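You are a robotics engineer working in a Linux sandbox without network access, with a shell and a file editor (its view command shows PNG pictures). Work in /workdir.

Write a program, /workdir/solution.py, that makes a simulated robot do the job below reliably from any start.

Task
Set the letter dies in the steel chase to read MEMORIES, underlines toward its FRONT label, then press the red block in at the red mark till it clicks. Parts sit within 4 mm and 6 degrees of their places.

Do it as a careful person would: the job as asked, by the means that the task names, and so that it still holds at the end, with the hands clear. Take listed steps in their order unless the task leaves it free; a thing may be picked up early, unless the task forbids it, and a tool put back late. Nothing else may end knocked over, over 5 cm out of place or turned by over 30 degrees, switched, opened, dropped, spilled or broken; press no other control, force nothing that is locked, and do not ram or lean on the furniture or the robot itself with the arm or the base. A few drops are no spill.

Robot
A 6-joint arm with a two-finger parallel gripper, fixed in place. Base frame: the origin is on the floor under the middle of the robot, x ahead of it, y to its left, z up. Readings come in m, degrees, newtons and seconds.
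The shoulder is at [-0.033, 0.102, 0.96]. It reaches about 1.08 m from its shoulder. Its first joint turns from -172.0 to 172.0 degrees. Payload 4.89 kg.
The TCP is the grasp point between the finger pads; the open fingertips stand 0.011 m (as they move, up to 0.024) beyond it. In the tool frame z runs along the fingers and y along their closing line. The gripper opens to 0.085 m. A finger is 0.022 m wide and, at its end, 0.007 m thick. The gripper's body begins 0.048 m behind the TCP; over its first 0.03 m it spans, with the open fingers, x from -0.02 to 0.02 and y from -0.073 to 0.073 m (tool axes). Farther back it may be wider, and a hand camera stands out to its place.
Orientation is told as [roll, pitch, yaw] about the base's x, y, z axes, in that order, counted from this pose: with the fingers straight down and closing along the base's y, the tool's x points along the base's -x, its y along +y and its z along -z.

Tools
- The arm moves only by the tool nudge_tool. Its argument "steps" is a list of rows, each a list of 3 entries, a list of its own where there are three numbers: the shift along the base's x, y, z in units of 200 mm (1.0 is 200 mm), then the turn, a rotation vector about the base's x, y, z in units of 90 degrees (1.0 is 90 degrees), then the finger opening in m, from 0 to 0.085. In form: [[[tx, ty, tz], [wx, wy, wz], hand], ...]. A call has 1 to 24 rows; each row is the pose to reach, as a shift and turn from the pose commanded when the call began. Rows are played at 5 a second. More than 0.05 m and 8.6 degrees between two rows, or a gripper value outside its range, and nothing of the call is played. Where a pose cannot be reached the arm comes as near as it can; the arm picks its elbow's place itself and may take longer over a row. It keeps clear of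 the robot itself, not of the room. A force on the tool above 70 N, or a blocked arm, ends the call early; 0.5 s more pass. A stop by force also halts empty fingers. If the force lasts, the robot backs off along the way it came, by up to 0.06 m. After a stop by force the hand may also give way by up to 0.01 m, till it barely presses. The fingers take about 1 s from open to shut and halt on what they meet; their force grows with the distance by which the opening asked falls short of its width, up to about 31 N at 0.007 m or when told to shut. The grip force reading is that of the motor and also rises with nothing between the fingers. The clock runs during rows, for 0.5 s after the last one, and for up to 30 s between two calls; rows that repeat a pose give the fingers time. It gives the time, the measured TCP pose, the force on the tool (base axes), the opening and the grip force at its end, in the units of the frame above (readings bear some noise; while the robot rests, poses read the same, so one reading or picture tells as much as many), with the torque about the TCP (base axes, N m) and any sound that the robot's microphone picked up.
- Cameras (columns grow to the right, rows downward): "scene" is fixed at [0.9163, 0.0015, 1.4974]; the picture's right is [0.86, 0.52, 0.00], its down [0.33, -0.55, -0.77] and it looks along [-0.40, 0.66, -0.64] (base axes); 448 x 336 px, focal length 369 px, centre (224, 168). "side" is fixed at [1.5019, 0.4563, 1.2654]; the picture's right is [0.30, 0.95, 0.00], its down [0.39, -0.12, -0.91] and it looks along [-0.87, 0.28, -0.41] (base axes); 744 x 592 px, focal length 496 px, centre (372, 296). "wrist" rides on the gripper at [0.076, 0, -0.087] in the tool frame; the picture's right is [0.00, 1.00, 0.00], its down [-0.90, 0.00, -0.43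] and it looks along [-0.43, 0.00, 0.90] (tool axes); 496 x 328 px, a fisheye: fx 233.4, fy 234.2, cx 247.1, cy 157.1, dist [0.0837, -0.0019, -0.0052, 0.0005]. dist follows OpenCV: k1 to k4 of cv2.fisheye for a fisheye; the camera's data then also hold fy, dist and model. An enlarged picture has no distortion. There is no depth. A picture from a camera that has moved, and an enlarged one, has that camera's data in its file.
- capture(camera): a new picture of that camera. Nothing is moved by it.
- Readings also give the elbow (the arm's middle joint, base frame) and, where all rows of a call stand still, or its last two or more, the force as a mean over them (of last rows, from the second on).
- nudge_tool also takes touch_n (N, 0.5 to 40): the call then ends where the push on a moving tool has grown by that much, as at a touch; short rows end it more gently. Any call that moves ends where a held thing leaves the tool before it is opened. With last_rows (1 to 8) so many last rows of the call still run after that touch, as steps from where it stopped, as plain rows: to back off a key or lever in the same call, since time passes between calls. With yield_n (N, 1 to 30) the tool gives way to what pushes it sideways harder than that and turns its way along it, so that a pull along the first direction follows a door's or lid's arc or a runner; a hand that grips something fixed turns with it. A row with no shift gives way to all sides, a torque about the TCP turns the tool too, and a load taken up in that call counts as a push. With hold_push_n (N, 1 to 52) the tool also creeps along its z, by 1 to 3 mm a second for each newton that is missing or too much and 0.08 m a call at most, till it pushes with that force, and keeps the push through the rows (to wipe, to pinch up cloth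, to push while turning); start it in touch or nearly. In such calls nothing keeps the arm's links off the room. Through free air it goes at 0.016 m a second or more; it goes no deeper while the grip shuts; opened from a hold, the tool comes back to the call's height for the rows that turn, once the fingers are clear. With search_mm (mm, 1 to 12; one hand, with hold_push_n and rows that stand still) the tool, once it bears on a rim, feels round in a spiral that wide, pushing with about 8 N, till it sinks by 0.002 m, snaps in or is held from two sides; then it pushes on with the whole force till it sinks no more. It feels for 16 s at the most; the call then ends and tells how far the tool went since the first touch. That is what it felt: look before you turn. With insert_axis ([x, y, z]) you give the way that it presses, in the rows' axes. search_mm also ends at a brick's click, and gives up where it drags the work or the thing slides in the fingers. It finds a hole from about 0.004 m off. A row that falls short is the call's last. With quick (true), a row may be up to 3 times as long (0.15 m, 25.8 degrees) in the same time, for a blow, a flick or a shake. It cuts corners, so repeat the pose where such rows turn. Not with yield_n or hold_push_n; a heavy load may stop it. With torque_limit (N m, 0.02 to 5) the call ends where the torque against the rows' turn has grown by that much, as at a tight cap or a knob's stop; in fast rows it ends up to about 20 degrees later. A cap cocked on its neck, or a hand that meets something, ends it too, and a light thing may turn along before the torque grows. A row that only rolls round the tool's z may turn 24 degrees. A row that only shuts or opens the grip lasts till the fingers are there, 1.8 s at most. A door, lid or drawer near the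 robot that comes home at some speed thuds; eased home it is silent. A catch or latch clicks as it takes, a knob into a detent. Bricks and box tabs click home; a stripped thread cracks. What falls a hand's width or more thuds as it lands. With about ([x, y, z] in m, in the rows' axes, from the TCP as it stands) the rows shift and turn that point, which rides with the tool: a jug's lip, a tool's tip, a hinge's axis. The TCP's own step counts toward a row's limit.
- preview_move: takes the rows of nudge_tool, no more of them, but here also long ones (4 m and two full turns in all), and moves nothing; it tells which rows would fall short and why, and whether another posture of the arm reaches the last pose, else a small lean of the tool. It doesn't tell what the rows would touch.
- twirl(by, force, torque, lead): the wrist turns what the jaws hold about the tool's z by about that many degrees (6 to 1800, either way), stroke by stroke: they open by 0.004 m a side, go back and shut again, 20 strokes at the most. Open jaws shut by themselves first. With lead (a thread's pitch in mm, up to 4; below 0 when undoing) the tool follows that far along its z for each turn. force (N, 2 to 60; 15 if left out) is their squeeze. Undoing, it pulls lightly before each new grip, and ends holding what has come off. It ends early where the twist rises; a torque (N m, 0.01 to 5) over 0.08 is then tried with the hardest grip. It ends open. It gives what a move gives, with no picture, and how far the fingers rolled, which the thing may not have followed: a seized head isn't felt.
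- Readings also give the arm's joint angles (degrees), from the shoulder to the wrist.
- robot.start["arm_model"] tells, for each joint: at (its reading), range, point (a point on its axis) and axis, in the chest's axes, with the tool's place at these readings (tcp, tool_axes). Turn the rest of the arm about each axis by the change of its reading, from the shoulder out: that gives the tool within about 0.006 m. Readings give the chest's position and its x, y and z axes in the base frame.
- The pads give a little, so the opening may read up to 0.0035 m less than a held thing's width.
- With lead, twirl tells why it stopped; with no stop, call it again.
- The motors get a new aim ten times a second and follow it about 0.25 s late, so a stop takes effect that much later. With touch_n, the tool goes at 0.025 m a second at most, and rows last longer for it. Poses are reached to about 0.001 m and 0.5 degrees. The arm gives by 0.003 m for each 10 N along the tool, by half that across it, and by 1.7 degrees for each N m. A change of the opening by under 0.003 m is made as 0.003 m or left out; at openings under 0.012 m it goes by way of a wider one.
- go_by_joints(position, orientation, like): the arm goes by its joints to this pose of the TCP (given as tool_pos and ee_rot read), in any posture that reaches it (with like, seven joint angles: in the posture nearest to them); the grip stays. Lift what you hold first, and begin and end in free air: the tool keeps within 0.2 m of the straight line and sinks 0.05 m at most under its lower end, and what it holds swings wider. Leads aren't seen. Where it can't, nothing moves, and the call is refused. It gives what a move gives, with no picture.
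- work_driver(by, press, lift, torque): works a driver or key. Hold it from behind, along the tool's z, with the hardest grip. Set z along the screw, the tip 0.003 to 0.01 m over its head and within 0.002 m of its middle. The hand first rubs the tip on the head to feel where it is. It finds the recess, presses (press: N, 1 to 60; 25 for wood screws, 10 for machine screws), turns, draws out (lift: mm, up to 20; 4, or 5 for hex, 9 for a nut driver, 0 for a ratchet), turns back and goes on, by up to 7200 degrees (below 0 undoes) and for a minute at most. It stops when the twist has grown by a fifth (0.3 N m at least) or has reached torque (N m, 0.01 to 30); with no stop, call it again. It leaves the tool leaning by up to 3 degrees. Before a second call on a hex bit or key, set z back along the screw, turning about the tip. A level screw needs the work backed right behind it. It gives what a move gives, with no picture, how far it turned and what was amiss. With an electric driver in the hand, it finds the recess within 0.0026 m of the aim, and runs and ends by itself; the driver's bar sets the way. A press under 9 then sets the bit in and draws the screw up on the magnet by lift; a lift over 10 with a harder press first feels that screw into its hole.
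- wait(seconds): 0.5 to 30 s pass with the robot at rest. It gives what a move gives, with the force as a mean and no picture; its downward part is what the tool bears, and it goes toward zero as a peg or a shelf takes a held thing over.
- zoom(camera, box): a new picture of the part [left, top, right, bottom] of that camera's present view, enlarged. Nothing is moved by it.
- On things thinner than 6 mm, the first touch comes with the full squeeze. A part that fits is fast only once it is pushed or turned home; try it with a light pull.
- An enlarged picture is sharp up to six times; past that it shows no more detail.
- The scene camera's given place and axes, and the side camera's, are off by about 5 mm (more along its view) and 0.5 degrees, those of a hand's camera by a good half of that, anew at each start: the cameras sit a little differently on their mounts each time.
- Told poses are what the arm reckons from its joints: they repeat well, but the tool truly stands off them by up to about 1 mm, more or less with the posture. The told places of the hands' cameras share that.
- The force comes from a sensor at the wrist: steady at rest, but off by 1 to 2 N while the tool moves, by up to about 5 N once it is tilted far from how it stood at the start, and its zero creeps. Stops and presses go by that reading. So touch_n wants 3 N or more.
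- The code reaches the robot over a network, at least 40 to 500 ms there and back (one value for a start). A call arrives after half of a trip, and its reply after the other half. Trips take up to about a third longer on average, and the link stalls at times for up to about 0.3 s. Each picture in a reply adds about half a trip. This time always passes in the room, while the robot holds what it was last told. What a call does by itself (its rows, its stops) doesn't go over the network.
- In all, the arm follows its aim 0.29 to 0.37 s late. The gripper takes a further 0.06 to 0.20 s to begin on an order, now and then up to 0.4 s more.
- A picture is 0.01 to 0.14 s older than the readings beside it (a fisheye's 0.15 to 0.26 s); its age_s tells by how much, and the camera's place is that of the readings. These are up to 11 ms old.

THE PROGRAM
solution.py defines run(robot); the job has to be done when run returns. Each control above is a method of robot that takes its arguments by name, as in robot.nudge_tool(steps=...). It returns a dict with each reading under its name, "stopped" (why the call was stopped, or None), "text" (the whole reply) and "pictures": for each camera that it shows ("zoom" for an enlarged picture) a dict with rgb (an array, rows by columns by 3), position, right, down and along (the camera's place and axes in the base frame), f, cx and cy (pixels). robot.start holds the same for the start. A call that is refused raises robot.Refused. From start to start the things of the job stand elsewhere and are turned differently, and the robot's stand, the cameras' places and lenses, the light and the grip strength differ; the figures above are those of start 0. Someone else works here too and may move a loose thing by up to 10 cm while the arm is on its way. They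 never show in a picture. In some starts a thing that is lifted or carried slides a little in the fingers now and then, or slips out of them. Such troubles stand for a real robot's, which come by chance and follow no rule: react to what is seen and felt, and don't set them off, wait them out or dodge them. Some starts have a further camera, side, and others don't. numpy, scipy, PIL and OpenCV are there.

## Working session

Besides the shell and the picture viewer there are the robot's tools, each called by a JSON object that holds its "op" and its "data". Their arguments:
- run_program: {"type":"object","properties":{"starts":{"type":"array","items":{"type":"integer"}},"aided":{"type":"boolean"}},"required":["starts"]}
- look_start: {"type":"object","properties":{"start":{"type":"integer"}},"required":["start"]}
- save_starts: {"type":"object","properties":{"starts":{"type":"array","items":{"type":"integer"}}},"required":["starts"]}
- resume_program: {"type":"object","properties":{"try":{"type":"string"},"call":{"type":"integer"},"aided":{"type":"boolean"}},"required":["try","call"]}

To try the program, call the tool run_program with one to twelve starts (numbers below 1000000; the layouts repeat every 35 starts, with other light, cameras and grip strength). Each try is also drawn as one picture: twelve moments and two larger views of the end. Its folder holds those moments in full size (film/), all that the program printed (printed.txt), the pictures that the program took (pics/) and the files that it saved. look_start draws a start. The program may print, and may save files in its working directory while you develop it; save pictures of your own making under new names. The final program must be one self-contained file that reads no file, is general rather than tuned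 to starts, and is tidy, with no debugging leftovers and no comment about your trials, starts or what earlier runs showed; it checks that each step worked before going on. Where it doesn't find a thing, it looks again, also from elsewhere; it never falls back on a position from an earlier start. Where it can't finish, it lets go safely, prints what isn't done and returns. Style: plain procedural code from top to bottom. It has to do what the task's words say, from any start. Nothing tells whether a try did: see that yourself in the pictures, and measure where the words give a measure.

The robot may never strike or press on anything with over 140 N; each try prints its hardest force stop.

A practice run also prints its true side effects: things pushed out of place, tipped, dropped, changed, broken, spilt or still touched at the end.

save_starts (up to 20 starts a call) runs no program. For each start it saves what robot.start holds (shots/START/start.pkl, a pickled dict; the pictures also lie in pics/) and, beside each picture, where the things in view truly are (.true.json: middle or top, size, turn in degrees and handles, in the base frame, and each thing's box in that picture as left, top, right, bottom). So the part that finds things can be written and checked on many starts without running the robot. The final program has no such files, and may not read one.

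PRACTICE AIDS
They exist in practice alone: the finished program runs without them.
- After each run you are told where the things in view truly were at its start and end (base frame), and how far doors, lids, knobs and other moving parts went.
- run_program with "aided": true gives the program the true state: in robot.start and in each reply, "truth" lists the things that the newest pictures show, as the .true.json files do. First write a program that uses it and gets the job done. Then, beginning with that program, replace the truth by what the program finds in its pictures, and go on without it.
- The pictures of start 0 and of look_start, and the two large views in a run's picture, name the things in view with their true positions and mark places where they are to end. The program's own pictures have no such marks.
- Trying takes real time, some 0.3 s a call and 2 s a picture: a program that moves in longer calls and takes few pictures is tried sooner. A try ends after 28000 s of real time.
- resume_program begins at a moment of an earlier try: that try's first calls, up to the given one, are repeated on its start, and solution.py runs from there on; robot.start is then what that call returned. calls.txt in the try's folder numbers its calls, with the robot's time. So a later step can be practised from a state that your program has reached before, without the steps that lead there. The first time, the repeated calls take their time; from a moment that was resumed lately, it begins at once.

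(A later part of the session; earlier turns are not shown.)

{"op": "run_program", "data": {"starts": [3689,3721,3750,3790,3828,3866,3904,3943,3983,4019,4057,4094]}}

```text
start 3689: the program ran to its end; ended at 1005 s after 426 calls; force stops 0; side effects: none; picture: runs/034_start3689/film.png
truly, at the start (base frame, m): steel chase middle [0.786, 0.649, 0.769], turned -48.0 degrees; letter die middle [0.771, 0.44, 0.773], turned -47.0 degrees; letter die middle [0.743, 0.584, 0.773], turned -103.0 degrees; letter die middle [0.658, 0.606, 0.773], turned -46.0 degrees; letter die middle [0.692, 0.652, 0.773], turned 79.0 degrees; letter die middle [0.561, 0.612, 0.773], turned 115.0 degrees; letter die middle [0.651, 0.48, 0.773], turned -135.0 degrees; letter die middle [0.628, 0.541, 0.773], turned 56.0 degrees; letter die middle [0.579, 0.663, 0.773], turned 4.0 degrees; locking block middle [0.726, 0.487, 0.768], turned 71.0 degrees
truly, at the end (base frame, m): steel chase middle [0.786, 0.649, 0.769], turned -48.0 degrees; letter die middle [0.764, 0.674, 0.781], turned -48.0 degrees; letter die middle [0.754, 0.686, 0.781], turned -48.0 degrees; letter die middle [0.743, 0.698, 0.781], turned -48.0 degrees; letter die middle [0.775, 0.662, 0.781], turned -48.0 degrees; letter die middle [0.786, 0.65, 0.781], turned -48.0 degrees; letter die middle [0.796, 0.638, 0.781], turned -48.0 degrees; letter die middle [0.807, 0.626, 0.781], turned -48.0 degrees; letter die middle [0.817, 0.614, 0.781], turned -48.0 degrees; locking block middle [0.829, 0.601, 0.781], turned 132.0 degrees; card tag middle [1.016, 0.808, 0.761], turned -52.0 degrees; card tag middle [0.971, 0.87, 0.761], turned -46.0 degrees; card tag middle [1.067, 0.753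, 0.761], turned -47.0 degrees; window frame middle [0.62, 0.967, 0.761], turned -53.0 degrees; tulle piece middle [0.904, 0.965, 0.763], its own corners [[0.834, 0.977, 0.76], [0.909, 0.9, 0.76], [0.972, 0.952, 0.76], [0.898, 1.03, 0.76]], 100% lying open; window backing middle [0.703, 1.036, 0.761], turned -48.0 degrees
truly, parts that move: large tulle bow knot turns from 0 (shut) to 188 (open) degrees: 0 at the start, 0 to 0 on the way, 0 at the end; album cover turns from 0 (shut) to 255 (open) degrees: 24.8 at the start, 24.8 to 24.8 on the way, 24.8 at the end; striped album page turns from 0 (shut) to 255 (open) degrees: 9.3 at the start, 9.3 to 9.3 on the way, 9.3 at the end; flowered album page turns from 0 (shut) to 255 (open) degrees: 9.6 at the start, 9.6 to 9.6 on the way, 9.6 at the end
Looking again, as a part has slipped out of the fingers.
Looking again, as a part has slipped out of the fingers.
Looking again, as a part has slipped out of the fingers.
Done: the chase reads MEMORIES and the red block has clicked in.

start 3721: the program ran to its end; ended at 736 s after 340 calls; force stops 0; side effects: none; picture: runs/034_start3721/film.png
truly, at the start (base frame, m): steel chase middle [0.795, 0.627, 0.769], turned -64.0 degrees; letter die middle [0.721, 0.481, 0.773], turned -7.0 degrees; letter die middle [0.717, 0.564, 0.773], turned -97.0 degrees; letter die middle [0.569, 0.647, 0.773], turned -114.0 degrees; letter die middle [0.681, 0.595, 0.773], turned 48.0 degrees; letter die middle [0.661, 0.552, 0.773], turned -76.0 degrees; letter die middle [0.799, 0.408, 0.773], turned -112.0 degrees; letter die middle [0.775, 0.495, 0.773], turned 143.0 degrees; letter die middle [0.633, 0.651, 0.773], turned -21.0 degrees;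 locking block middle [0.838, 0.439, 0.768], turned -132.0 degrees
truly, at the end (base frame, m): steel chase middle [0.796, 0.627, 0.769], turned -64.0 degrees; letter die middle [0.767, 0.685, 0.781], turned -64.0 degrees; letter die middle [0.774, 0.671, 0.781], turned -64.0 degrees; letter die middle [0.781, 0.657, 0.781], turned -64.0 degrees; letter die middle [0.788, 0.642, 0.781], turned -64.0 degrees; letter die middle [0.795, 0.628, 0.781], turned -64.0 degrees; letter die middle [0.802, 0.613, 0.781], turned -64.0 degrees; letter die middle [0.809, 0.599, 0.781], turned -64.0 degrees; letter die middle [0.816, 0.584, 0.781], turned -64.0 degrees; locking block middle [0.824, 0.569, 0.781], turned -64.0 degrees; card tag middle [1.03, 0.814, 0.761], turned -48.0 degrees; card tag middle [0.981, 0.872, 0.761], turned -42.0 degrees; card tag middle [1.085, 0.763, 0.761], turned -43.0 degrees; window frame middle [0.623, 0.942, 0.761], turned -49.0 degrees; tulle piece middle [0.907, 0.962, 0.763], its own corners [[0.836, 0.969, 0.76], [0.917, 0.897, 0.76], [0.976, 0.954, 0.76], [0.895, 1.025, 0.76]], 100% lying open; window backing middle [0.701, 1.017, 0.761], turned -44.0 degrees
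truly, parts that move: album cover turns from 0 (shut) to 255 (open) degrees: 24.8 at the start, 24.8 to 24.8 on the way, 24.8 at the end; striped album page turns from 0 (shut) to 255 (open) degrees: 9.3 at the start, 9.3 to 9.3 on the way, 9.3 at the end; flowered album page turns from 0 (shut) to 255 (open) degrees: 9.6 at the start, 9.6 to 9.6 on the way, 9.6 at the end; dotted album page turns from 0 (shut) to 255 (open) degrees: 2.8 at the start, 2.8 to 2.8 on the way, 2.8 at the end
Looking again, as a part has slipped out of the fingers.
Done: the chase reads MEMORIES and the red block has clicked in.

start 3750: the program ran to its end; ended at 716 s after 335 calls; force stops 0; side effects: none; picture: runs/034_start3750/film.png
truly, at the start (base frame, m): steel chase middle [0.67, 0.477, 0.769], turned -63.0 degrees; letter die middle [0.767, 0.367, 0.773], turned -21.0 degrees; letter die middle [0.556, 0.414, 0.773], turned -78.0 degrees; letter die middle [0.487, 0.434, 0.773], turned -34.0 degrees; letter die middle [0.648, 0.361, 0.773], turned -46.0 degrees; letter die middle [0.481, 0.549, 0.773], turned -100.0 degrees; letter die middle [0.641, 0.295, 0.773], turned -111.0 degrees; letter die middle [0.532, 0.464, 0.773], turned 153.0 degrees; letter die middle [0.566, 0.594, 0.773], turned -22.0 degrees; locking block middle [0.765, 0.263, 0.768], turned 156.0 degrees
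truly, at the end (base frame, m): steel chase middle [0.67, 0.477, 0.769], turned -63.0 degrees; letter die middle [0.64, 0.535, 0.781], turned -63.0 degrees; letter die middle [0.684, 0.45, 0.781], turned -63.0 degrees; letter die middle [0.655, 0.507, 0.781], turned -63.0 degrees; letter die middle [0.662, 0.492, 0.781], turned -63.0 degrees; letter die middle [0.669, 0.478, 0.781], turned -63.0 degrees; letter die middle [0.677, 0.464, 0.781], turned -63.0 degrees; letter die middle [0.647, 0.521, 0.781], turned -63.0 degrees; letter die middle [0.691, 0.436, 0.781], turned -62.0 degrees; locking block middle [0.7, 0.42, 0.781], turned 118.0 degrees; card tag middle [0.928, 0.669, 0.761], turned -50.0 degrees; card tag middle [0.88, 0.729, 0.761], turned -44.0 degrees; window frame middle [0.524, 0.808, 0.761], turned -51.0 degrees; card tag middle [0.981, 0.616, 0.761], turned -45.0 degrees; tulle piece middle [0.809, 0.821, 0.763], its own corners [[0.738, 0.829, 0.76], [0.817, 0.756, 0.76], [0.877, 0.811, 0.76], [0.799, 0.884, 0.76]], 100% lying open; window backing middle [0.604, 0.881, 0.761], turned -46.0 degrees
truly, parts that move: large tulle bow knot turns from 0 (shut) to 188 (open) degrees: 0 at the start, 0 to 0 on the way, 0 at the end; album cover turns from 0 (shut) to 255 (open) degrees: 24.8 at the start, 24.8 to 24.8 on the way, 24.8 at the end; striped album page turns from 0 (shut) to 255 (open) degrees: 9.3 at the start, 9.3 to 9.3 on the way, 9.3 at the end; flowered album page turns from 0 (shut) to 255 (open) degrees: 9.6 at the start, 9.6 to 9.6 on the way, 9.6 at the end; small tulle bow knot turns from 0 (shut) to 188 (open) degrees: -0 at the start, -0 to -0 on the way, -0 at the end; dotted album page turns from 0 (shut) to 255 (open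) degrees: 2.8 at the start, 2.8 to 2.8 on the way, 2.8 at the end
Looking again, as a part has slipped out of the fingers.
Looking again, as a part has slipped out of the fingers.
Looking again, as a part has slipped out of the fingers.
Done: the chase reads MEMORIES and the red block has clicked in.

start 3790: the program ran to its end; ended at 809 s after 376 calls; force stops 0; side effects: none; picture: runs/034_start3790/film.png
truly, at the start (base frame, m): steel chase middle [0.671, 0.581, 0.769], turned -25.0 degrees; letter die middle [0.795, 0.454, 0.773], turned -52.0 degrees; letter die middle [0.58, 0.53, 0.773], turned 18.0 degrees; letter die middle [0.47, 0.605, 0.773], turned -21.0 degrees; letter die middle [0.732, 0.419, 0.773], turned 145.0 degrees; letter die middle [0.619, 0.498, 0.773], turned -43.0 degrees; letter die middle [0.831, 0.426, 0.773], turned -150.0 degrees; letter die middle [0.529, 0.503, 0.773], turned 91.0 degrees; letter die middle [0.518, 0.633, 0.773], turned 64.0 degrees; locking block middle [0.756, 0.474, 0.768], turned 136.0 degrees
truly, at the end (base frame, m): steel chase middle [0.671, 0.581, 0.769], turned -25.0 degrees; letter die middle [0.641, 0.595, 0.781], turned -25.0 degrees; letter die middle [0.626, 0.601, 0.781], turned -25.0 degrees; letter die middle [0.612, 0.608, 0.781], turned -25.0 degrees; letter die middle [0.656, 0.588, 0.781], turned -25.0 degrees; letter die middle [0.67, 0.581, 0.781], turned -25.0 degrees; letter die middle [0.685, 0.575, 0.781], turned -25.0 degrees; letter die middle [0.699, 0.568, 0.781], turned -25.0 degrees; letter die middle [0.714, 0.561, 0.781], turned -25.0 degrees; locking block middle [0.73, 0.554, 0.781], turned 155.0 degrees; card tag middle [0.901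, 0.745, 0.761], turned -47.0 degrees; card tag middle [0.851, 0.802, 0.761], turned -41.0 degrees; card tag middle [0.957, 0.694, 0.761], turned -42.0 degrees; window frame middle [0.492, 0.867, 0.761], turned -48.0 degrees; tulle piece middle [0.776, 0.891, 0.763], its own corners [[0.705, 0.897, 0.76], [0.786, 0.827, 0.76], [0.845, 0.884, 0.76], [0.763, 0.955, 0.76]], 100% lying open; window backing middle [0.569, 0.943, 0.761], turned -43.0 degrees
truly, parts that move: album cover turns from 0 (shut) to 255 (open) degrees: 24.8 at the start, 24.8 to 24.8 on the way, 24.8 at the end; striped album page turns from 0 (shut) to 255 (open) degrees: 9.3 at the start, 9.3 to 9.3 on the way, 9.3 at the end; flowered album page turns from 0 (shut) to 255 (open) degrees: 9.6 at the start, 9.6 to 9.6 on the way, 9.6 at the end; dotted album page turns from 0 (shut) to 255 (open) degrees: 2.8 at the start, 2.8 to 2.8 on the way, 2.8 at the end
Looking again, as a part has slipped out of the fingers.
Looking again, as a part has slipped out of the fingers.
Looking again, as a part has slipped out of the fingers.
Looking again, as a part has slipped out of the fingers.
Done: the chase reads MEMORIES and the red block has clicked in.

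start 3828: the program ran to its end; ended at 494 s after 231 calls; force stops 0; side effects: none; picture: runs/034_start3828/film.png
truly, at the start (base frame, m): steel chase middle [0.764, 0.566, 0.769], turned -27.0 degrees; letter die middle [0.715, 0.425, 0.773], turned 79.0 degrees; letter die middle [0.681, 0.682, 0.773], turned 9.0 degrees; letter die middle [0.519, 0.623, 0.773], turned -4.0 degrees; letter die middle [0.75, 0.458, 0.773], turned 53.0 degrees; letter die middle [0.587, 0.626, 0.773], turned 160.0 degrees; letter die middle [0.748, 0.371, 0.773], turned -119.0 degrees; letter die middle [0.56, 0.542, 0.773], turned 162.0 degrees; letter die middle [0.573, 0.676, 0.773], turned -13.0 degrees; locking block middle [0.832, 0.404, 0.768], turned -61.0 degrees
truly, at the end (base frame, m): steel chase middle [0.764, 0.566, 0.769], turned -27.0 degrees; letter die middle [0.706, 0.595, 0.781], turned -27.0 degrees; letter die middle [0.72, 0.588, 0.781], turned -27.0 degrees; letter die middle [0.734, 0.581, 0.781], turned -27.0 degrees; letter die middle [0.748, 0.574, 0.781], turned -27.0 degrees; letter die middle [0.763, 0.566, 0.781], turned -27.0 degrees; letter die middle [0.777, 0.559, 0.781], turned -27.0 degrees; letter die middle [0.791, 0.552, 0.781], turned -27.0 degrees; letter die middle [0.805, 0.544, 0.781], turned -27.0 degrees; locking block middle [0.821, 0.536, 0.781], turned -27.0 degrees; card tag middle [0.971, 0.801, 0.761], turned -45.0 degrees; card tag middle [1.028, 0.752, 0.761], turned -40.0 degrees; card tag middle [0.919, 0.857, 0.761], turned -39.0 degrees; tulle piece middle [0.841, 0.943, 0.763], its own corners [[0.769, 0.946, 0.76], [0.854, 0.879, 0.76], [0.91, 0.938, 0.76], [0.826, 1.006, 0.76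]], 100% lying open; large tulle bow middle [1.151, 0.475, 0.956], its own corners [[1.187, 0.429, 0.947], [1.141, 0.482, 0.978], [1.128, 0.491, 0.924], [1.117, 0.515, 0.932]], 33% lying open; window frame middle [0.558, 0.91, 0.761], turned -46.0 degrees
truly, parts that move: large tulle bow knot turns from 0 (shut) to 188 (open) degrees: 0 at the start, 0 to 0 on the way, 0 at the end; album cover turns from 0 (shut) to 255 (open) degrees: 24.8 at the start, 24.8 to 24.8 on the way, 24.8 at the end; striped album page turns from 0 (shut) to 255 (open) degrees: 9.3 at the start, 9.3 to 9.3 on the way, 9.3 at the end; flowered album page turns from 0 (shut) to 255 (open) degrees: 9.6 at the start, 9.6 to 9.6 on the way, 9.6 at the end; dotted album page turns from 0 (shut) to 255 (open) degrees: 2.8 at the start, 2.8 to 2.8 on the way, 2.8 at the end
Done: the chase reads MEMORIES and the red block has clicked in.

start 3866: the program ran to its end; ended at 635 s after 307 calls; force stops 0; side effects: none; picture: runs/034_start3866/film.png
truly, at the start (base frame, m): steel chase middle [0.796, 0.457, 0.769], turned -70.0 degrees; letter die middle [0.709, 0.31, 0.773], turned -175.0 degrees; letter die middle [0.676, 0.404, 0.773], turned -33.0 degrees; letter die middle [0.549, 0.524, 0.773], turned 83.0 degrees; letter die middle [0.756, 0.326, 0.773], turned -77.0 degrees; letter die middle [0.604, 0.454, 0.773], turned -17.0 degrees; letter die middle [0.89, 0.362, 0.773], turned -138.0 degrees; letter die middle [0.676, 0.525, 0.773], turned 94.0 degrees; letter die middle [0.67, 0.592, 0.773], turned -18.0 degrees; locking block middle [0.843, 0.282, 0.773], turned -41.0 degrees
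truly, at the end (base frame, m): steel chase middle [0.796, 0.457, 0.769], turned -70.0 degrees; letter die middle [0.774, 0.518, 0.781], turned -70.0 degrees; letter die middle [0.779, 0.503, 0.781], turned -70.0 degrees; letter die middle [0.784, 0.488, 0.781], turned -70.0 degrees; letter die middle [0.79, 0.473, 0.781], turned -70.0 degrees; letter die middle [0.796, 0.458, 0.781], turned -70.0 degrees; letter die middle [0.801, 0.443, 0.781], turned -70.0 degrees; letter die middle [0.806, 0.428, 0.781], turned -70.0 degrees; letter die middle [0.811, 0.412, 0.781], turned -70.0 degrees; locking block middle [0.818, 0.396, 0.781], turned 110.0 degrees; card tag middle [1.024, 0.637, 0.761], turned -51.0 degrees; card tag middle [0.977, 0.697, 0.761], turned -45.0 degrees; card tag middle [1.077, 0.583, 0.761], turned -46.0 degrees; tulle piece middle [0.907, 0.79, 0.763], its own corners [[0.836, 0.8, 0.76], [0.914, 0.725, 0.76], [0.976, 0.779, 0.76], [0.898, 0.854, 0.76]], 100% lying open; window frame middle [0.623, 0.782, 0.761], turned -52.0 degrees; window backing middle [0.704, 0.854, 0.761], turned -47.0 degrees
truly, parts that move: album cover turns from 0 (shut) to 255 (open) degrees: 24.8 at the start, 24.8 to 24.8 on the way, 24.8 at the end; striped album page turns from 0 (shut) to 255 (open) degrees: 9.3 at the start, 9.3 to 9.3 on the way, 9.3 at the end; dotted album page turns from 0 (shut) to 255 (open) degrees: 2.8 at the start, 2.8 to 2.8 on the way, 2.8 at the end
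Looking again, as a part has slipped out of the fingers.
Looking again, as a part has slipped out of the fingers.
Done: the chase reads MEMORIES and the red block has clicked in.

start 3904: the program ran to its end; ended at 537 s after 247 calls; force stops 0; side effects: none; picture: runs/034_start3904/film.png
truly, at the start (base frame, m): steel chase middle [0.803, 0.524, 0.769], turned -43.0 degrees; letter die middle [0.679, 0.378, 0.773], turned -71.0 degrees; letter die middle [0.767, 0.456, 0.773], turned -41.0 degrees; letter die middle [0.611, 0.617, 0.773], turned 36.0 degrees; letter die middle [0.641, 0.485, 0.773], turned 10.0 degrees; letter die middle [0.631, 0.54, 0.773], turned -96.0 degrees; letter die middle [0.713, 0.423, 0.773], turned -148.0 degrees; letter die middle [0.691, 0.517, 0.773], turned 135.0 degrees; letter die middle [0.661, 0.586, 0.773], turned -52.0 degrees; locking block middle [0.886, 0.345, 0.768], turned 18.0 degrees
truly, at the end (base frame, m): steel chase middle [0.803, 0.523, 0.769], turned -43.0 degrees; letter die middle [0.755, 0.567, 0.781], turned -43.0 degrees; letter die middle [0.766, 0.556, 0.781], turned -43.0 degrees; letter die middle [0.778, 0.545, 0.781], turned -43.0 degrees; letter die middle [0.79, 0.534, 0.781], turned -43.0 degrees; letter die middle [0.802, 0.524, 0.781], turned -43.0 degrees; letter die middle [0.814, 0.513, 0.781], turned -43.0 degrees; letter die middle [0.825, 0.502, 0.781], turned -43.0 degrees; letter die middle [0.837, 0.491, 0.781], turned -43.0 degrees; locking block middle [0.85, 0.479, 0.781], turned 137.0 degrees; card tag middle [1.025, 0.703, 0.761], turned -52.0 degrees; card tag middle [0.98, 0.764, 0.761], turned -46.0 degrees; card tag middle [1.076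, 0.648, 0.761], turned -47.0 degrees; tulle piece middle [0.913, 0.86, 0.763], its own corners [[0.842, 0.871, 0.76], [0.918, 0.794, 0.76], [0.981, 0.847, 0.76], [0.906, 0.924, 0.76]], 100% lying open; window frame middle [0.628, 0.86, 0.761], turned -53.0 degrees; large tulle bow middle [1.165, 0.358, 0.956], its own corners [[1.195, 0.308, 0.947], [1.156, 0.366, 0.978], [1.144, 0.377, 0.924], [1.136, 0.402, 0.932]], 33% lying open
truly, parts that move: large tulle bow knot turns from 0 (shut) to 188 (open) degrees: 0 at the start, 0 to 0 on the way, 0 at the end; album cover turns from 0 (shut) to 255 (open) degrees: 24.8 at the start, 24.8 to 24.8 on the way, 24.8 at the end; striped album page turns from 0 (shut) to 255 (open) degrees: 9.3 at the start, 9.3 to 9.3 on the way, 9.3 at the end; flowered album page turns from 0 (shut) to 255 (open) degrees: 9.6 at the start, 9.6 to 9.6 on the way, 9.6 at the end; dotted album page turns from 0 (shut) to 255 (open) degrees: 2.8 at the start, 2.8 to 2.8 on the way, 2.8 at the end
Done: the chase reads MEMORIES and the red block has clicked in.

start 3943: the program ran to its end; ended at 379 s after 174 calls; force stops 0; side effects: none; picture: runs/034_start3943/film.png
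truly, at the start (base frame, m): steel chase middle [0.712, 0.509, 0.769], turned -52.0 degrees; letter die middle [0.643, 0.347, 0.773], turned -43.0 degrees; letter die middle [0.61, 0.62, 0.773], turned 128.0 degrees; letter die middle [0.521, 0.686, 0.773], turned -19.0 degrees; letter die middle [0.642, 0.46, 0.773], turned 75.0 degrees; letter die middle [0.549, 0.574, 0.773], turned -84.0 degrees; letter die middle [0.702, 0.412, 0.773], turned -90.0 degrees; letter die middle [0.579, 0.384, 0.773], turned 116.0 degrees; letter die middle [0.52, 0.522, 0.773], turned -37.0 degrees; locking block middle [0.747, 0.333, 0.773], turned -31.0 degrees
truly, at the end (base frame, m): steel chase middle [0.712, 0.509, 0.769], turned -52.0 degrees; letter die middle [0.672, 0.56, 0.781], turned -52.0 degrees; letter die middle [0.682, 0.548, 0.781], turned -52.0 degrees; letter die middle [0.691, 0.535, 0.781], turned -52.0 degrees; letter die middle [0.701, 0.522, 0.781], turned -52.0 degrees; letter die middle [0.711, 0.51, 0.781], turned -52.0 degrees; letter die middle [0.721, 0.497, 0.781], turned -52.0 degrees; letter die middle [0.73, 0.484, 0.781], turned -52.0 degrees; letter die middle [0.74, 0.472, 0.781], turned -52.0 degrees; locking block middle [0.751, 0.458, 0.781], turned -53.0 degrees; card tag middle [0.908, 0.725, 0.761], turned -47.0 degrees; card tag middle [0.964, 0.675, 0.761], turned -42.0 degrees; card tag middle [0.858, 0.783, 0.761], turned -41.0 degrees; tulle piece middle [0.782, 0.872, 0.763], its own corners [[0.711, 0.877, 0.76], [0.793, 0.807, 0.76], [0.851, 0.865, 0.76], [0.77, 0.935, 0.76]], 100% lying open; large tulle bow middle [1.077, 0.393, 0.956], its own corners [[1.112, 0.347, 0.947], [1.067, 0.401, 0.978], [1.054, 0.411,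 0.924], [1.044, 0.435, 0.932]], 33% lying open; window frame middle [0.499, 0.848, 0.761], turned -48.0 degrees
truly, parts that move: large tulle bow knot turns from 0 (shut) to 188 (open) degrees: 0 at the start, 0 to 0 on the way, 0 at the end; album cover turns from 0 (shut) to 255 (open) degrees: 24.8 at the start, 24.8 to 24.8 on the way, 24.8 at the end; striped album page turns from 0 (shut) to 255 (open) degrees: 9.3 at the start, 9.3 to 9.3 on the way, 9.3 at the end; flowered album page turns from 0 (shut) to 255 (open) degrees: 9.6 at the start, 9.6 to 9.6 on the way, 9.6 at the end
Done: the chase reads MEMORIES and the red block has clicked in.

start 3983: the program ran to its end; ended at 378 s after 174 calls; force stops 0; side effects: none; picture: runs/034_start3983/film.png
truly, at the start (base frame, m): steel chase middle [0.66, 0.573, 0.769], turned -32.0 degrees; letter die middle [0.632, 0.397, 0.773], turned -50.0 degrees; letter die middle [0.546, 0.49, 0.773], turned 19.0 degrees; letter die middle [0.476, 0.526, 0.773], turned -36.0 degrees; letter die middle [0.577, 0.531, 0.773], turned 60.0 degrees; letter die middle [0.436, 0.557, 0.773], turned 130.0 degrees; letter die middle [0.656, 0.439, 0.773], turned -97.0 degrees; letter die middle [0.614, 0.46, 0.773], turned -56.0 degrees; letter die middle [0.514, 0.68, 0.773], turned -26.0 degrees; locking block middle [0.771, 0.408, 0.773], turned -49.0 degrees
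truly, at the end (base frame, m): steel chase middle [0.66, 0.573, 0.769], turned -32.0 degrees; letter die middle [0.604, 0.606, 0.781], turned -32.0 degrees; letter die middle [0.686, 0.557, 0.781], turned -32.0 degrees; letter die middle [0.632, 0.59, 0.781], turned -32.0 degrees; letter die middle [0.645, 0.581, 0.781], turned -32.0 degrees; letter die middle [0.659, 0.573, 0.781], turned -32.0 degrees; letter die middle [0.673, 0.565, 0.781], turned -32.0 degrees; letter die middle [0.618, 0.598, 0.781], turned -32.0 degrees; letter die middle [0.7, 0.548, 0.781], turned -31.0 degrees; locking block middle [0.715, 0.539, 0.781], turned -32.0 degrees; card tag middle [0.891, 0.781, 0.761], turned -44.0 degrees; card tag middle [0.838, 0.836, 0.761], turned -38.0 degrees; card tag middle [0.949, 0.734, 0.761], turned -39.0 degrees; window frame middle [0.476, 0.884, 0.761], turned -45.0 degrees; tulle piece middle [0.758, 0.921, 0.763], its own corners [[0.687, 0.924, 0.76], [0.772, 0.858, 0.76], [0.827, 0.918, 0.76], [0.742, 0.984, 0.76]], 100% lying open; window backing middle [0.549, 0.963, 0.761], turned -40.0 degrees
truly, parts that move: album cover turns from 0 (shut) to 255 (open) degrees: 24.8 at the start, 24.8 to 24.8 on the way, 24.8 at the end; striped album page turns from 0 (shut) to 255 (open) degrees: 9.3 at the start, 9.3 to 9.3 on the way, 9.3 at the end; flowered album page turns from 0 (shut) to 255 (open) degrees: 9.6 at the start, 9.6 to 9.6 on the way, 9.6 at the end; dotted album page turns from 0 (shut) to 255 (open) degrees: 2.8 at the start, 2.8 to 2.8 on the way, 2.8 at the end
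Done: the chase reads MEMORIES and the red block has clicked in.

start 4019: the program ran to its end; ended at 522 s after 230 calls; force stops 0; side effects: none; picture: runs/034_start4019/film.png
truly, at the start (base frame, m): steel chase middle [0.722, 0.47, 0.769], turned 146.0 degrees; letter die middle [0.678, 0.245, 0.773], turned -99.0 degrees; letter die middle [0.622, 0.437, 0.773], turned 99.0 degrees; letter die middle [0.497, 0.514, 0.773], turned -66.0 degrees; letter die middle [0.638, 0.361, 0.773], turned 10.0 degrees; letter die middle [0.589, 0.408, 0.773], turned -80.0 degrees; letter die middle [0.612, 0.268, 0.773], turned -128.0 degrees; letter die middle [0.718, 0.303, 0.773], turned 136.0 degrees; letter die middle [0.598, 0.599, 0.773], turned -41.0 degrees; locking block middle [0.795, 0.282, 0.768], turned 84.0 degrees
truly, at the end (base frame, m): steel chase middle [0.722, 0.47, 0.769], turned 146.0 degrees; letter die middle [0.749, 0.451, 0.781], turned 146.0 degrees; letter die middle [0.763, 0.442, 0.781], turned 146.0 degrees; letter die middle [0.776, 0.433, 0.781], turned 146.0 degrees; letter die middle [0.736, 0.46, 0.781], turned 146.0 degrees; letter die middle [0.723, 0.469, 0.781], turned 146.0 degrees; letter die middle [0.71, 0.478, 0.781], turned 146.0 degrees; letter die middle [0.697, 0.487, 0.781], turned 146.0 degrees; letter die middle [0.683, 0.496, 0.781], turned 146.0 degrees; locking block middle [0.669, 0.506, 0.781], turned 146.0 degrees; card tag middle [0.948, 0.644, 0.761], turned -50.0 degrees; card tag middle [0.901, 0.704, 0.761], turned -44.0 degrees; card tag middle [1.001, 0.591, 0.761], turned -45.0 degrees; tulle piece middle [0.83, 0.797, 0.763], its own corners [[0.759, 0.806, 0.76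], [0.837, 0.732, 0.76], [0.899, 0.786, 0.76], [0.821, 0.861, 0.76]], 100% lying open; window frame middle [0.546, 0.788, 0.761], turned -51.0 degrees; window backing middle [0.626, 0.86, 0.761], turned -46.0 degrees
truly, parts that move: album cover turns from 0 (shut) to 255 (open) degrees: 24.8 at the start, 24.8 to 24.8 on the way, 24.8 at the end; striped album page turns from 0 (shut) to 255 (open) degrees: 9.3 at the start, 9.3 to 9.3 on the way, 9.3 at the end; flowered album page turns from 0 (shut) to 255 (open) degrees: 9.6 at the start, 9.6 to 9.6 on the way, 9.6 at the end; dotted album page turns from 0 (shut) to 255 (open) degrees: 2.8 at the start, 2.8 to 2.8 on the way, 2.8 at the end
Looking again, as the fingers missed the O.
Done: the chase reads MEMORIES and the red block has clicked in.

start 4057: the program ran to its end; ended at 648 s after 322 calls; force stops 0; side effects: none; picture: runs/034_start4057/film.png
truly, at the start (base frame, m): steel chase middle [0.77, 0.48, 0.769], turned -37.0 degrees; letter die middle [0.707, 0.349, 0.773], turned 17.0 degrees; letter die middle [0.688, 0.574, 0.773], turned -44.0 degrees; letter die middle [0.628, 0.688, 0.773], turned -39.0 degrees; letter die middle [0.676, 0.459, 0.773], turned 52.0 degrees; letter die middle [0.629, 0.429, 0.773], turned 13.0 degrees; letter die middle [0.791, 0.359, 0.773], turned 85.0 degrees; letter die middle [0.597, 0.453, 0.773], turned 141.0 degrees; letter die middle [0.665, 0.651, 0.773], turned 58.0 degrees; locking block middle [0.906, 0.344, 0.768], turned 153.0 degrees
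truly, at the end (base frame, m): steel chase middle [0.77, 0.48, 0.769], turned -37.0 degrees; letter die middle [0.718, 0.519, 0.781], turned -37.0 degrees; letter die middle [0.794, 0.461, 0.781], turned -37.0 degrees; letter die middle [0.743, 0.5, 0.781], turned -37.0 degrees; letter die middle [0.756, 0.49, 0.781], turned -37.0 degrees; letter die middle [0.769, 0.48, 0.781], turned -37.0 degrees; letter die middle [0.781, 0.471, 0.781], turned -37.0 degrees; letter die middle [0.73, 0.509, 0.781], turned -37.0 degrees; letter die middle [0.807, 0.451, 0.781], turned -37.0 degrees; locking block middle [0.821, 0.441, 0.781], turned -38.0 degrees; card tag middle [0.993, 0.725, 0.761], turned -46.0 degrees; card tag middle [0.942, 0.781, 0.761], turned -40.0 degrees; card tag middle [1.05, 0.676, 0.761], turned -41.0 degrees; window frame middle [0.581, 0.836, 0.761], turned -47.0 degrees; tulle piece middle [0.864, 0.868, 0.763], its own corners [[0.792, 0.872, 0.76], [0.876, 0.804, 0.76], [0.933, 0.863, 0.76], [0.85, 0.931, 0.76]], 100% lying open
truly, parts that move: album cover turns from 0 (shut) to 255 (open) degrees: 24.8 at the start, 24.8 to 24.8 on the way, 24.8 at the end; striped album page turns from 0 (shut) to 255 (open) degrees: 9.3 at the start, 9.3 to 9.3 on the way, 9.3 at the end; flowered album page turns from 0 (shut) to 255 (open) degrees: 9.6 at the start, 9.6 to 9.6 on the way, 9.6 at the end
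Looking again, as a part has slipped out of the fingers.
Looking again, as the fallen die is no longer where it was.
Looking again, as a part has slipped out of the fingers.
Done: the chase reads MEMORIES and the red block has clicked in.

start 4094: the program ran to its end; ended at 573 s after 253 calls; force stops 0; side effects: none; picture: runs/034_start4094/film.png
truly, at the start (base frame, m): steel chase middle [0.579, 0.618, 0.769], turned -31.0 degrees; letter die middle [0.528, 0.441, 0.773], turned -19.0 degrees; letter die middle [0.497, 0.509, 0.773], turned -71.0 degrees; letter die middle [0.389, 0.531, 0.773], turned -11.0 degrees; letter die middle [0.455, 0.536, 0.773], turned -133.0 degrees; letter die middle [0.542, 0.549, 0.773], turned 128.0 degrees; letter die middle [0.724, 0.439, 0.773], turned 94.0 degrees; letter die middle [0.455, 0.601, 0.773], turned 119.0 degrees; letter die middle [0.415, 0.684, 0.773], turned -35.0 degrees; locking block middle [0.624, 0.438, 0.768], turned -124.0 degrees
truly, at the end (base frame, m): steel chase middle [0.578, 0.618, 0.769], turned -31.0 degrees; letter die middle [0.522, 0.651, 0.781], turned -31.0 degrees; letter die middle [0.605, 0.602, 0.781], turned -31.0 degrees; letter die middle [0.55, 0.635, 0.781], turned -31.0 degrees; letter die middle [0.564, 0.627, 0.781], turned -31.0 degrees; letter die middle [0.577, 0.619, 0.781], turned -31.0 degrees; letter die middle [0.591, 0.61, 0.781], turned -31.0 degrees; letter die middle [0.536, 0.643, 0.781], turned -31.0 degrees; letter die middle [0.619, 0.594, 0.781], turned -31.0 degrees; locking block middle [0.634, 0.585, 0.781], turned 149.0 degrees; card tag middle [0.787, 0.809, 0.761], turned -42.0 degrees; card tag middle [0.732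, 0.861, 0.761], turned -36.0 degrees; card tag middle [0.847, 0.764, 0.761], turned -37.0 degrees; tulle piece middle [0.648, 0.942, 0.763], its own corners [[0.577, 0.941, 0.76], [0.665, 0.879, 0.76], [0.717, 0.942, 0.76], [0.63, 1.004, 0.76]], 100% lying open; window frame middle [0.368, 0.892, 0.761], turned -43.0 degrees; window backing middle [0.437, 0.975, 0.761], turned -38.0 degrees
truly, parts that move: album cover turns from 0 (shut) to 255 (open) degrees: 24.8 at the start, 24.8 to 24.8 on the way, 24.8 at the end; large tulle bow knot turns from 0 (shut) to 188 (open) degrees: 0 at the start, 0 to 0 on the way, 0 at the end; striped album page turns from 0 (shut) to 255 (open) degrees: 9.3 at the start, 9.3 to 9.3 on the way, 9.3 at the end; flowered album page turns from 0 (shut) to 255 (open) degrees: 9.6 at the start, 9.6 to 9.6 on the way, 9.6 at the end; dotted album page turns from 0 (shut) to 255 (open) degrees: 2.8 at the start, 2.8 to 2.8 on the way, 2.8 at the end
Looking again, as the fingers missed the M.
Looking again, as a part has slipped out of the fingers.
Done: the chase reads MEMORIES and the red block has clicked in.
```

```bash
cd /workdir && cmp solution.py final_034.py && cmp solution.py runs/034_start4094/solution.py && echo "solution.py is the file that ran in batch 034"
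grep -c "slipped" runs/034_*/printed.txt | tr '\n' ' '; echo; cat runs/034_*/printed.txt | sort | uniq -c
python3 - <<'EOF'
import glob,cv2,numpy as np
ims=[]
for d in sorted(glob.glob('runs/034_start*')):
    f=sorted(glob.glob(d+'/pics/*_zoom.png'),key=lambda f:int(f.split('/')[-1].split('_')[0]))[-1]
    im=cv2.resize(cv2.imread(f),(360,360),interpolation=cv2.INTER_AREA); cv2.putText(im,d[-4:],(6,24),0,0.8,(255,255,255),2); ims.append(im)
cv2.imwrite('ends034.jpg',np.vstack([np.hstack(ims[i:i+4]) for i in range(0,12,4)]),[1,90])
EOF
```

```text
solution.py is the file that ran in batch 034
runs/034_start3689/printed.txt:3 runs/034_start3721/printed.txt:1 runs/034_start3750/printed.txt:3 runs/034_start3790/printed.txt:4 runs/034_start3828/printed.txt:0 runs/034_start3866/printed.txt:2 runs/034_start3904/printed.txt:0 runs/034_start3943/printed.txt:0 runs/034_start3983/printed.txt:0 runs/034_start4019/printed.txt:0 runs/034_start4057/printed.txt:2 runs/034_start4094/printed.txt:1 
     12 Done: the chase reads MEMORIES and the red block has clicked in.
     16 Looking again, as a part has slipped out of the fingers.
      1 Looking again, as the fallen die is no longer where it was.
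      1 Looking again, as the fingers missed the M.
      1 Looking again, as the fingers missed the O.
```

View /workdir/ends034.jpg

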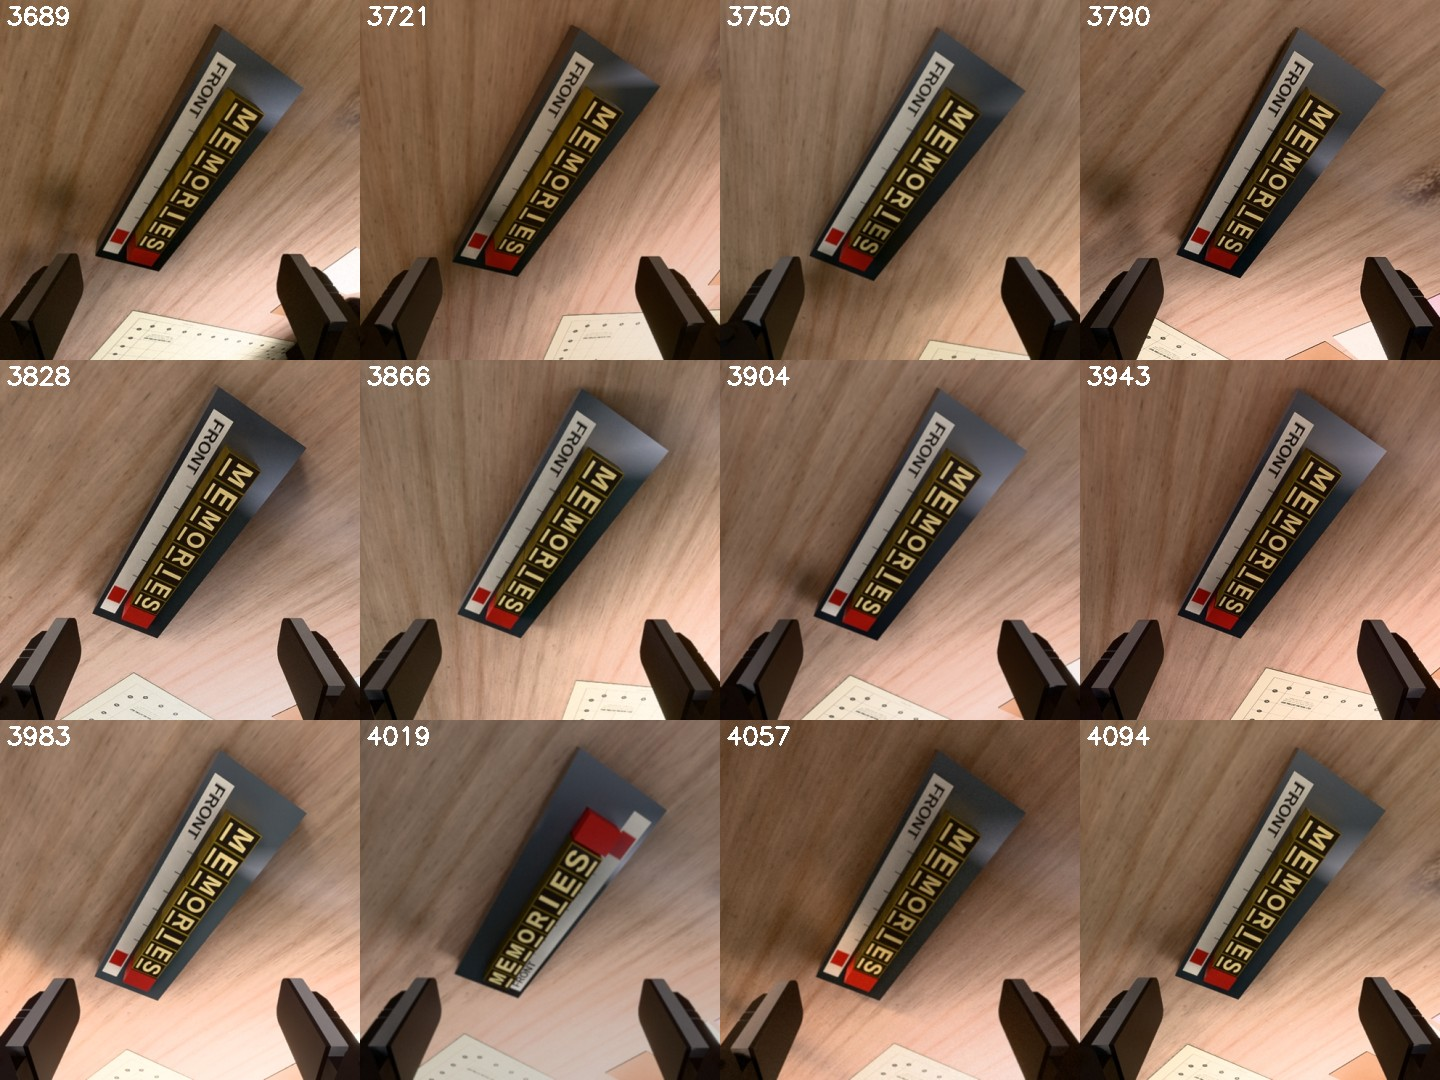

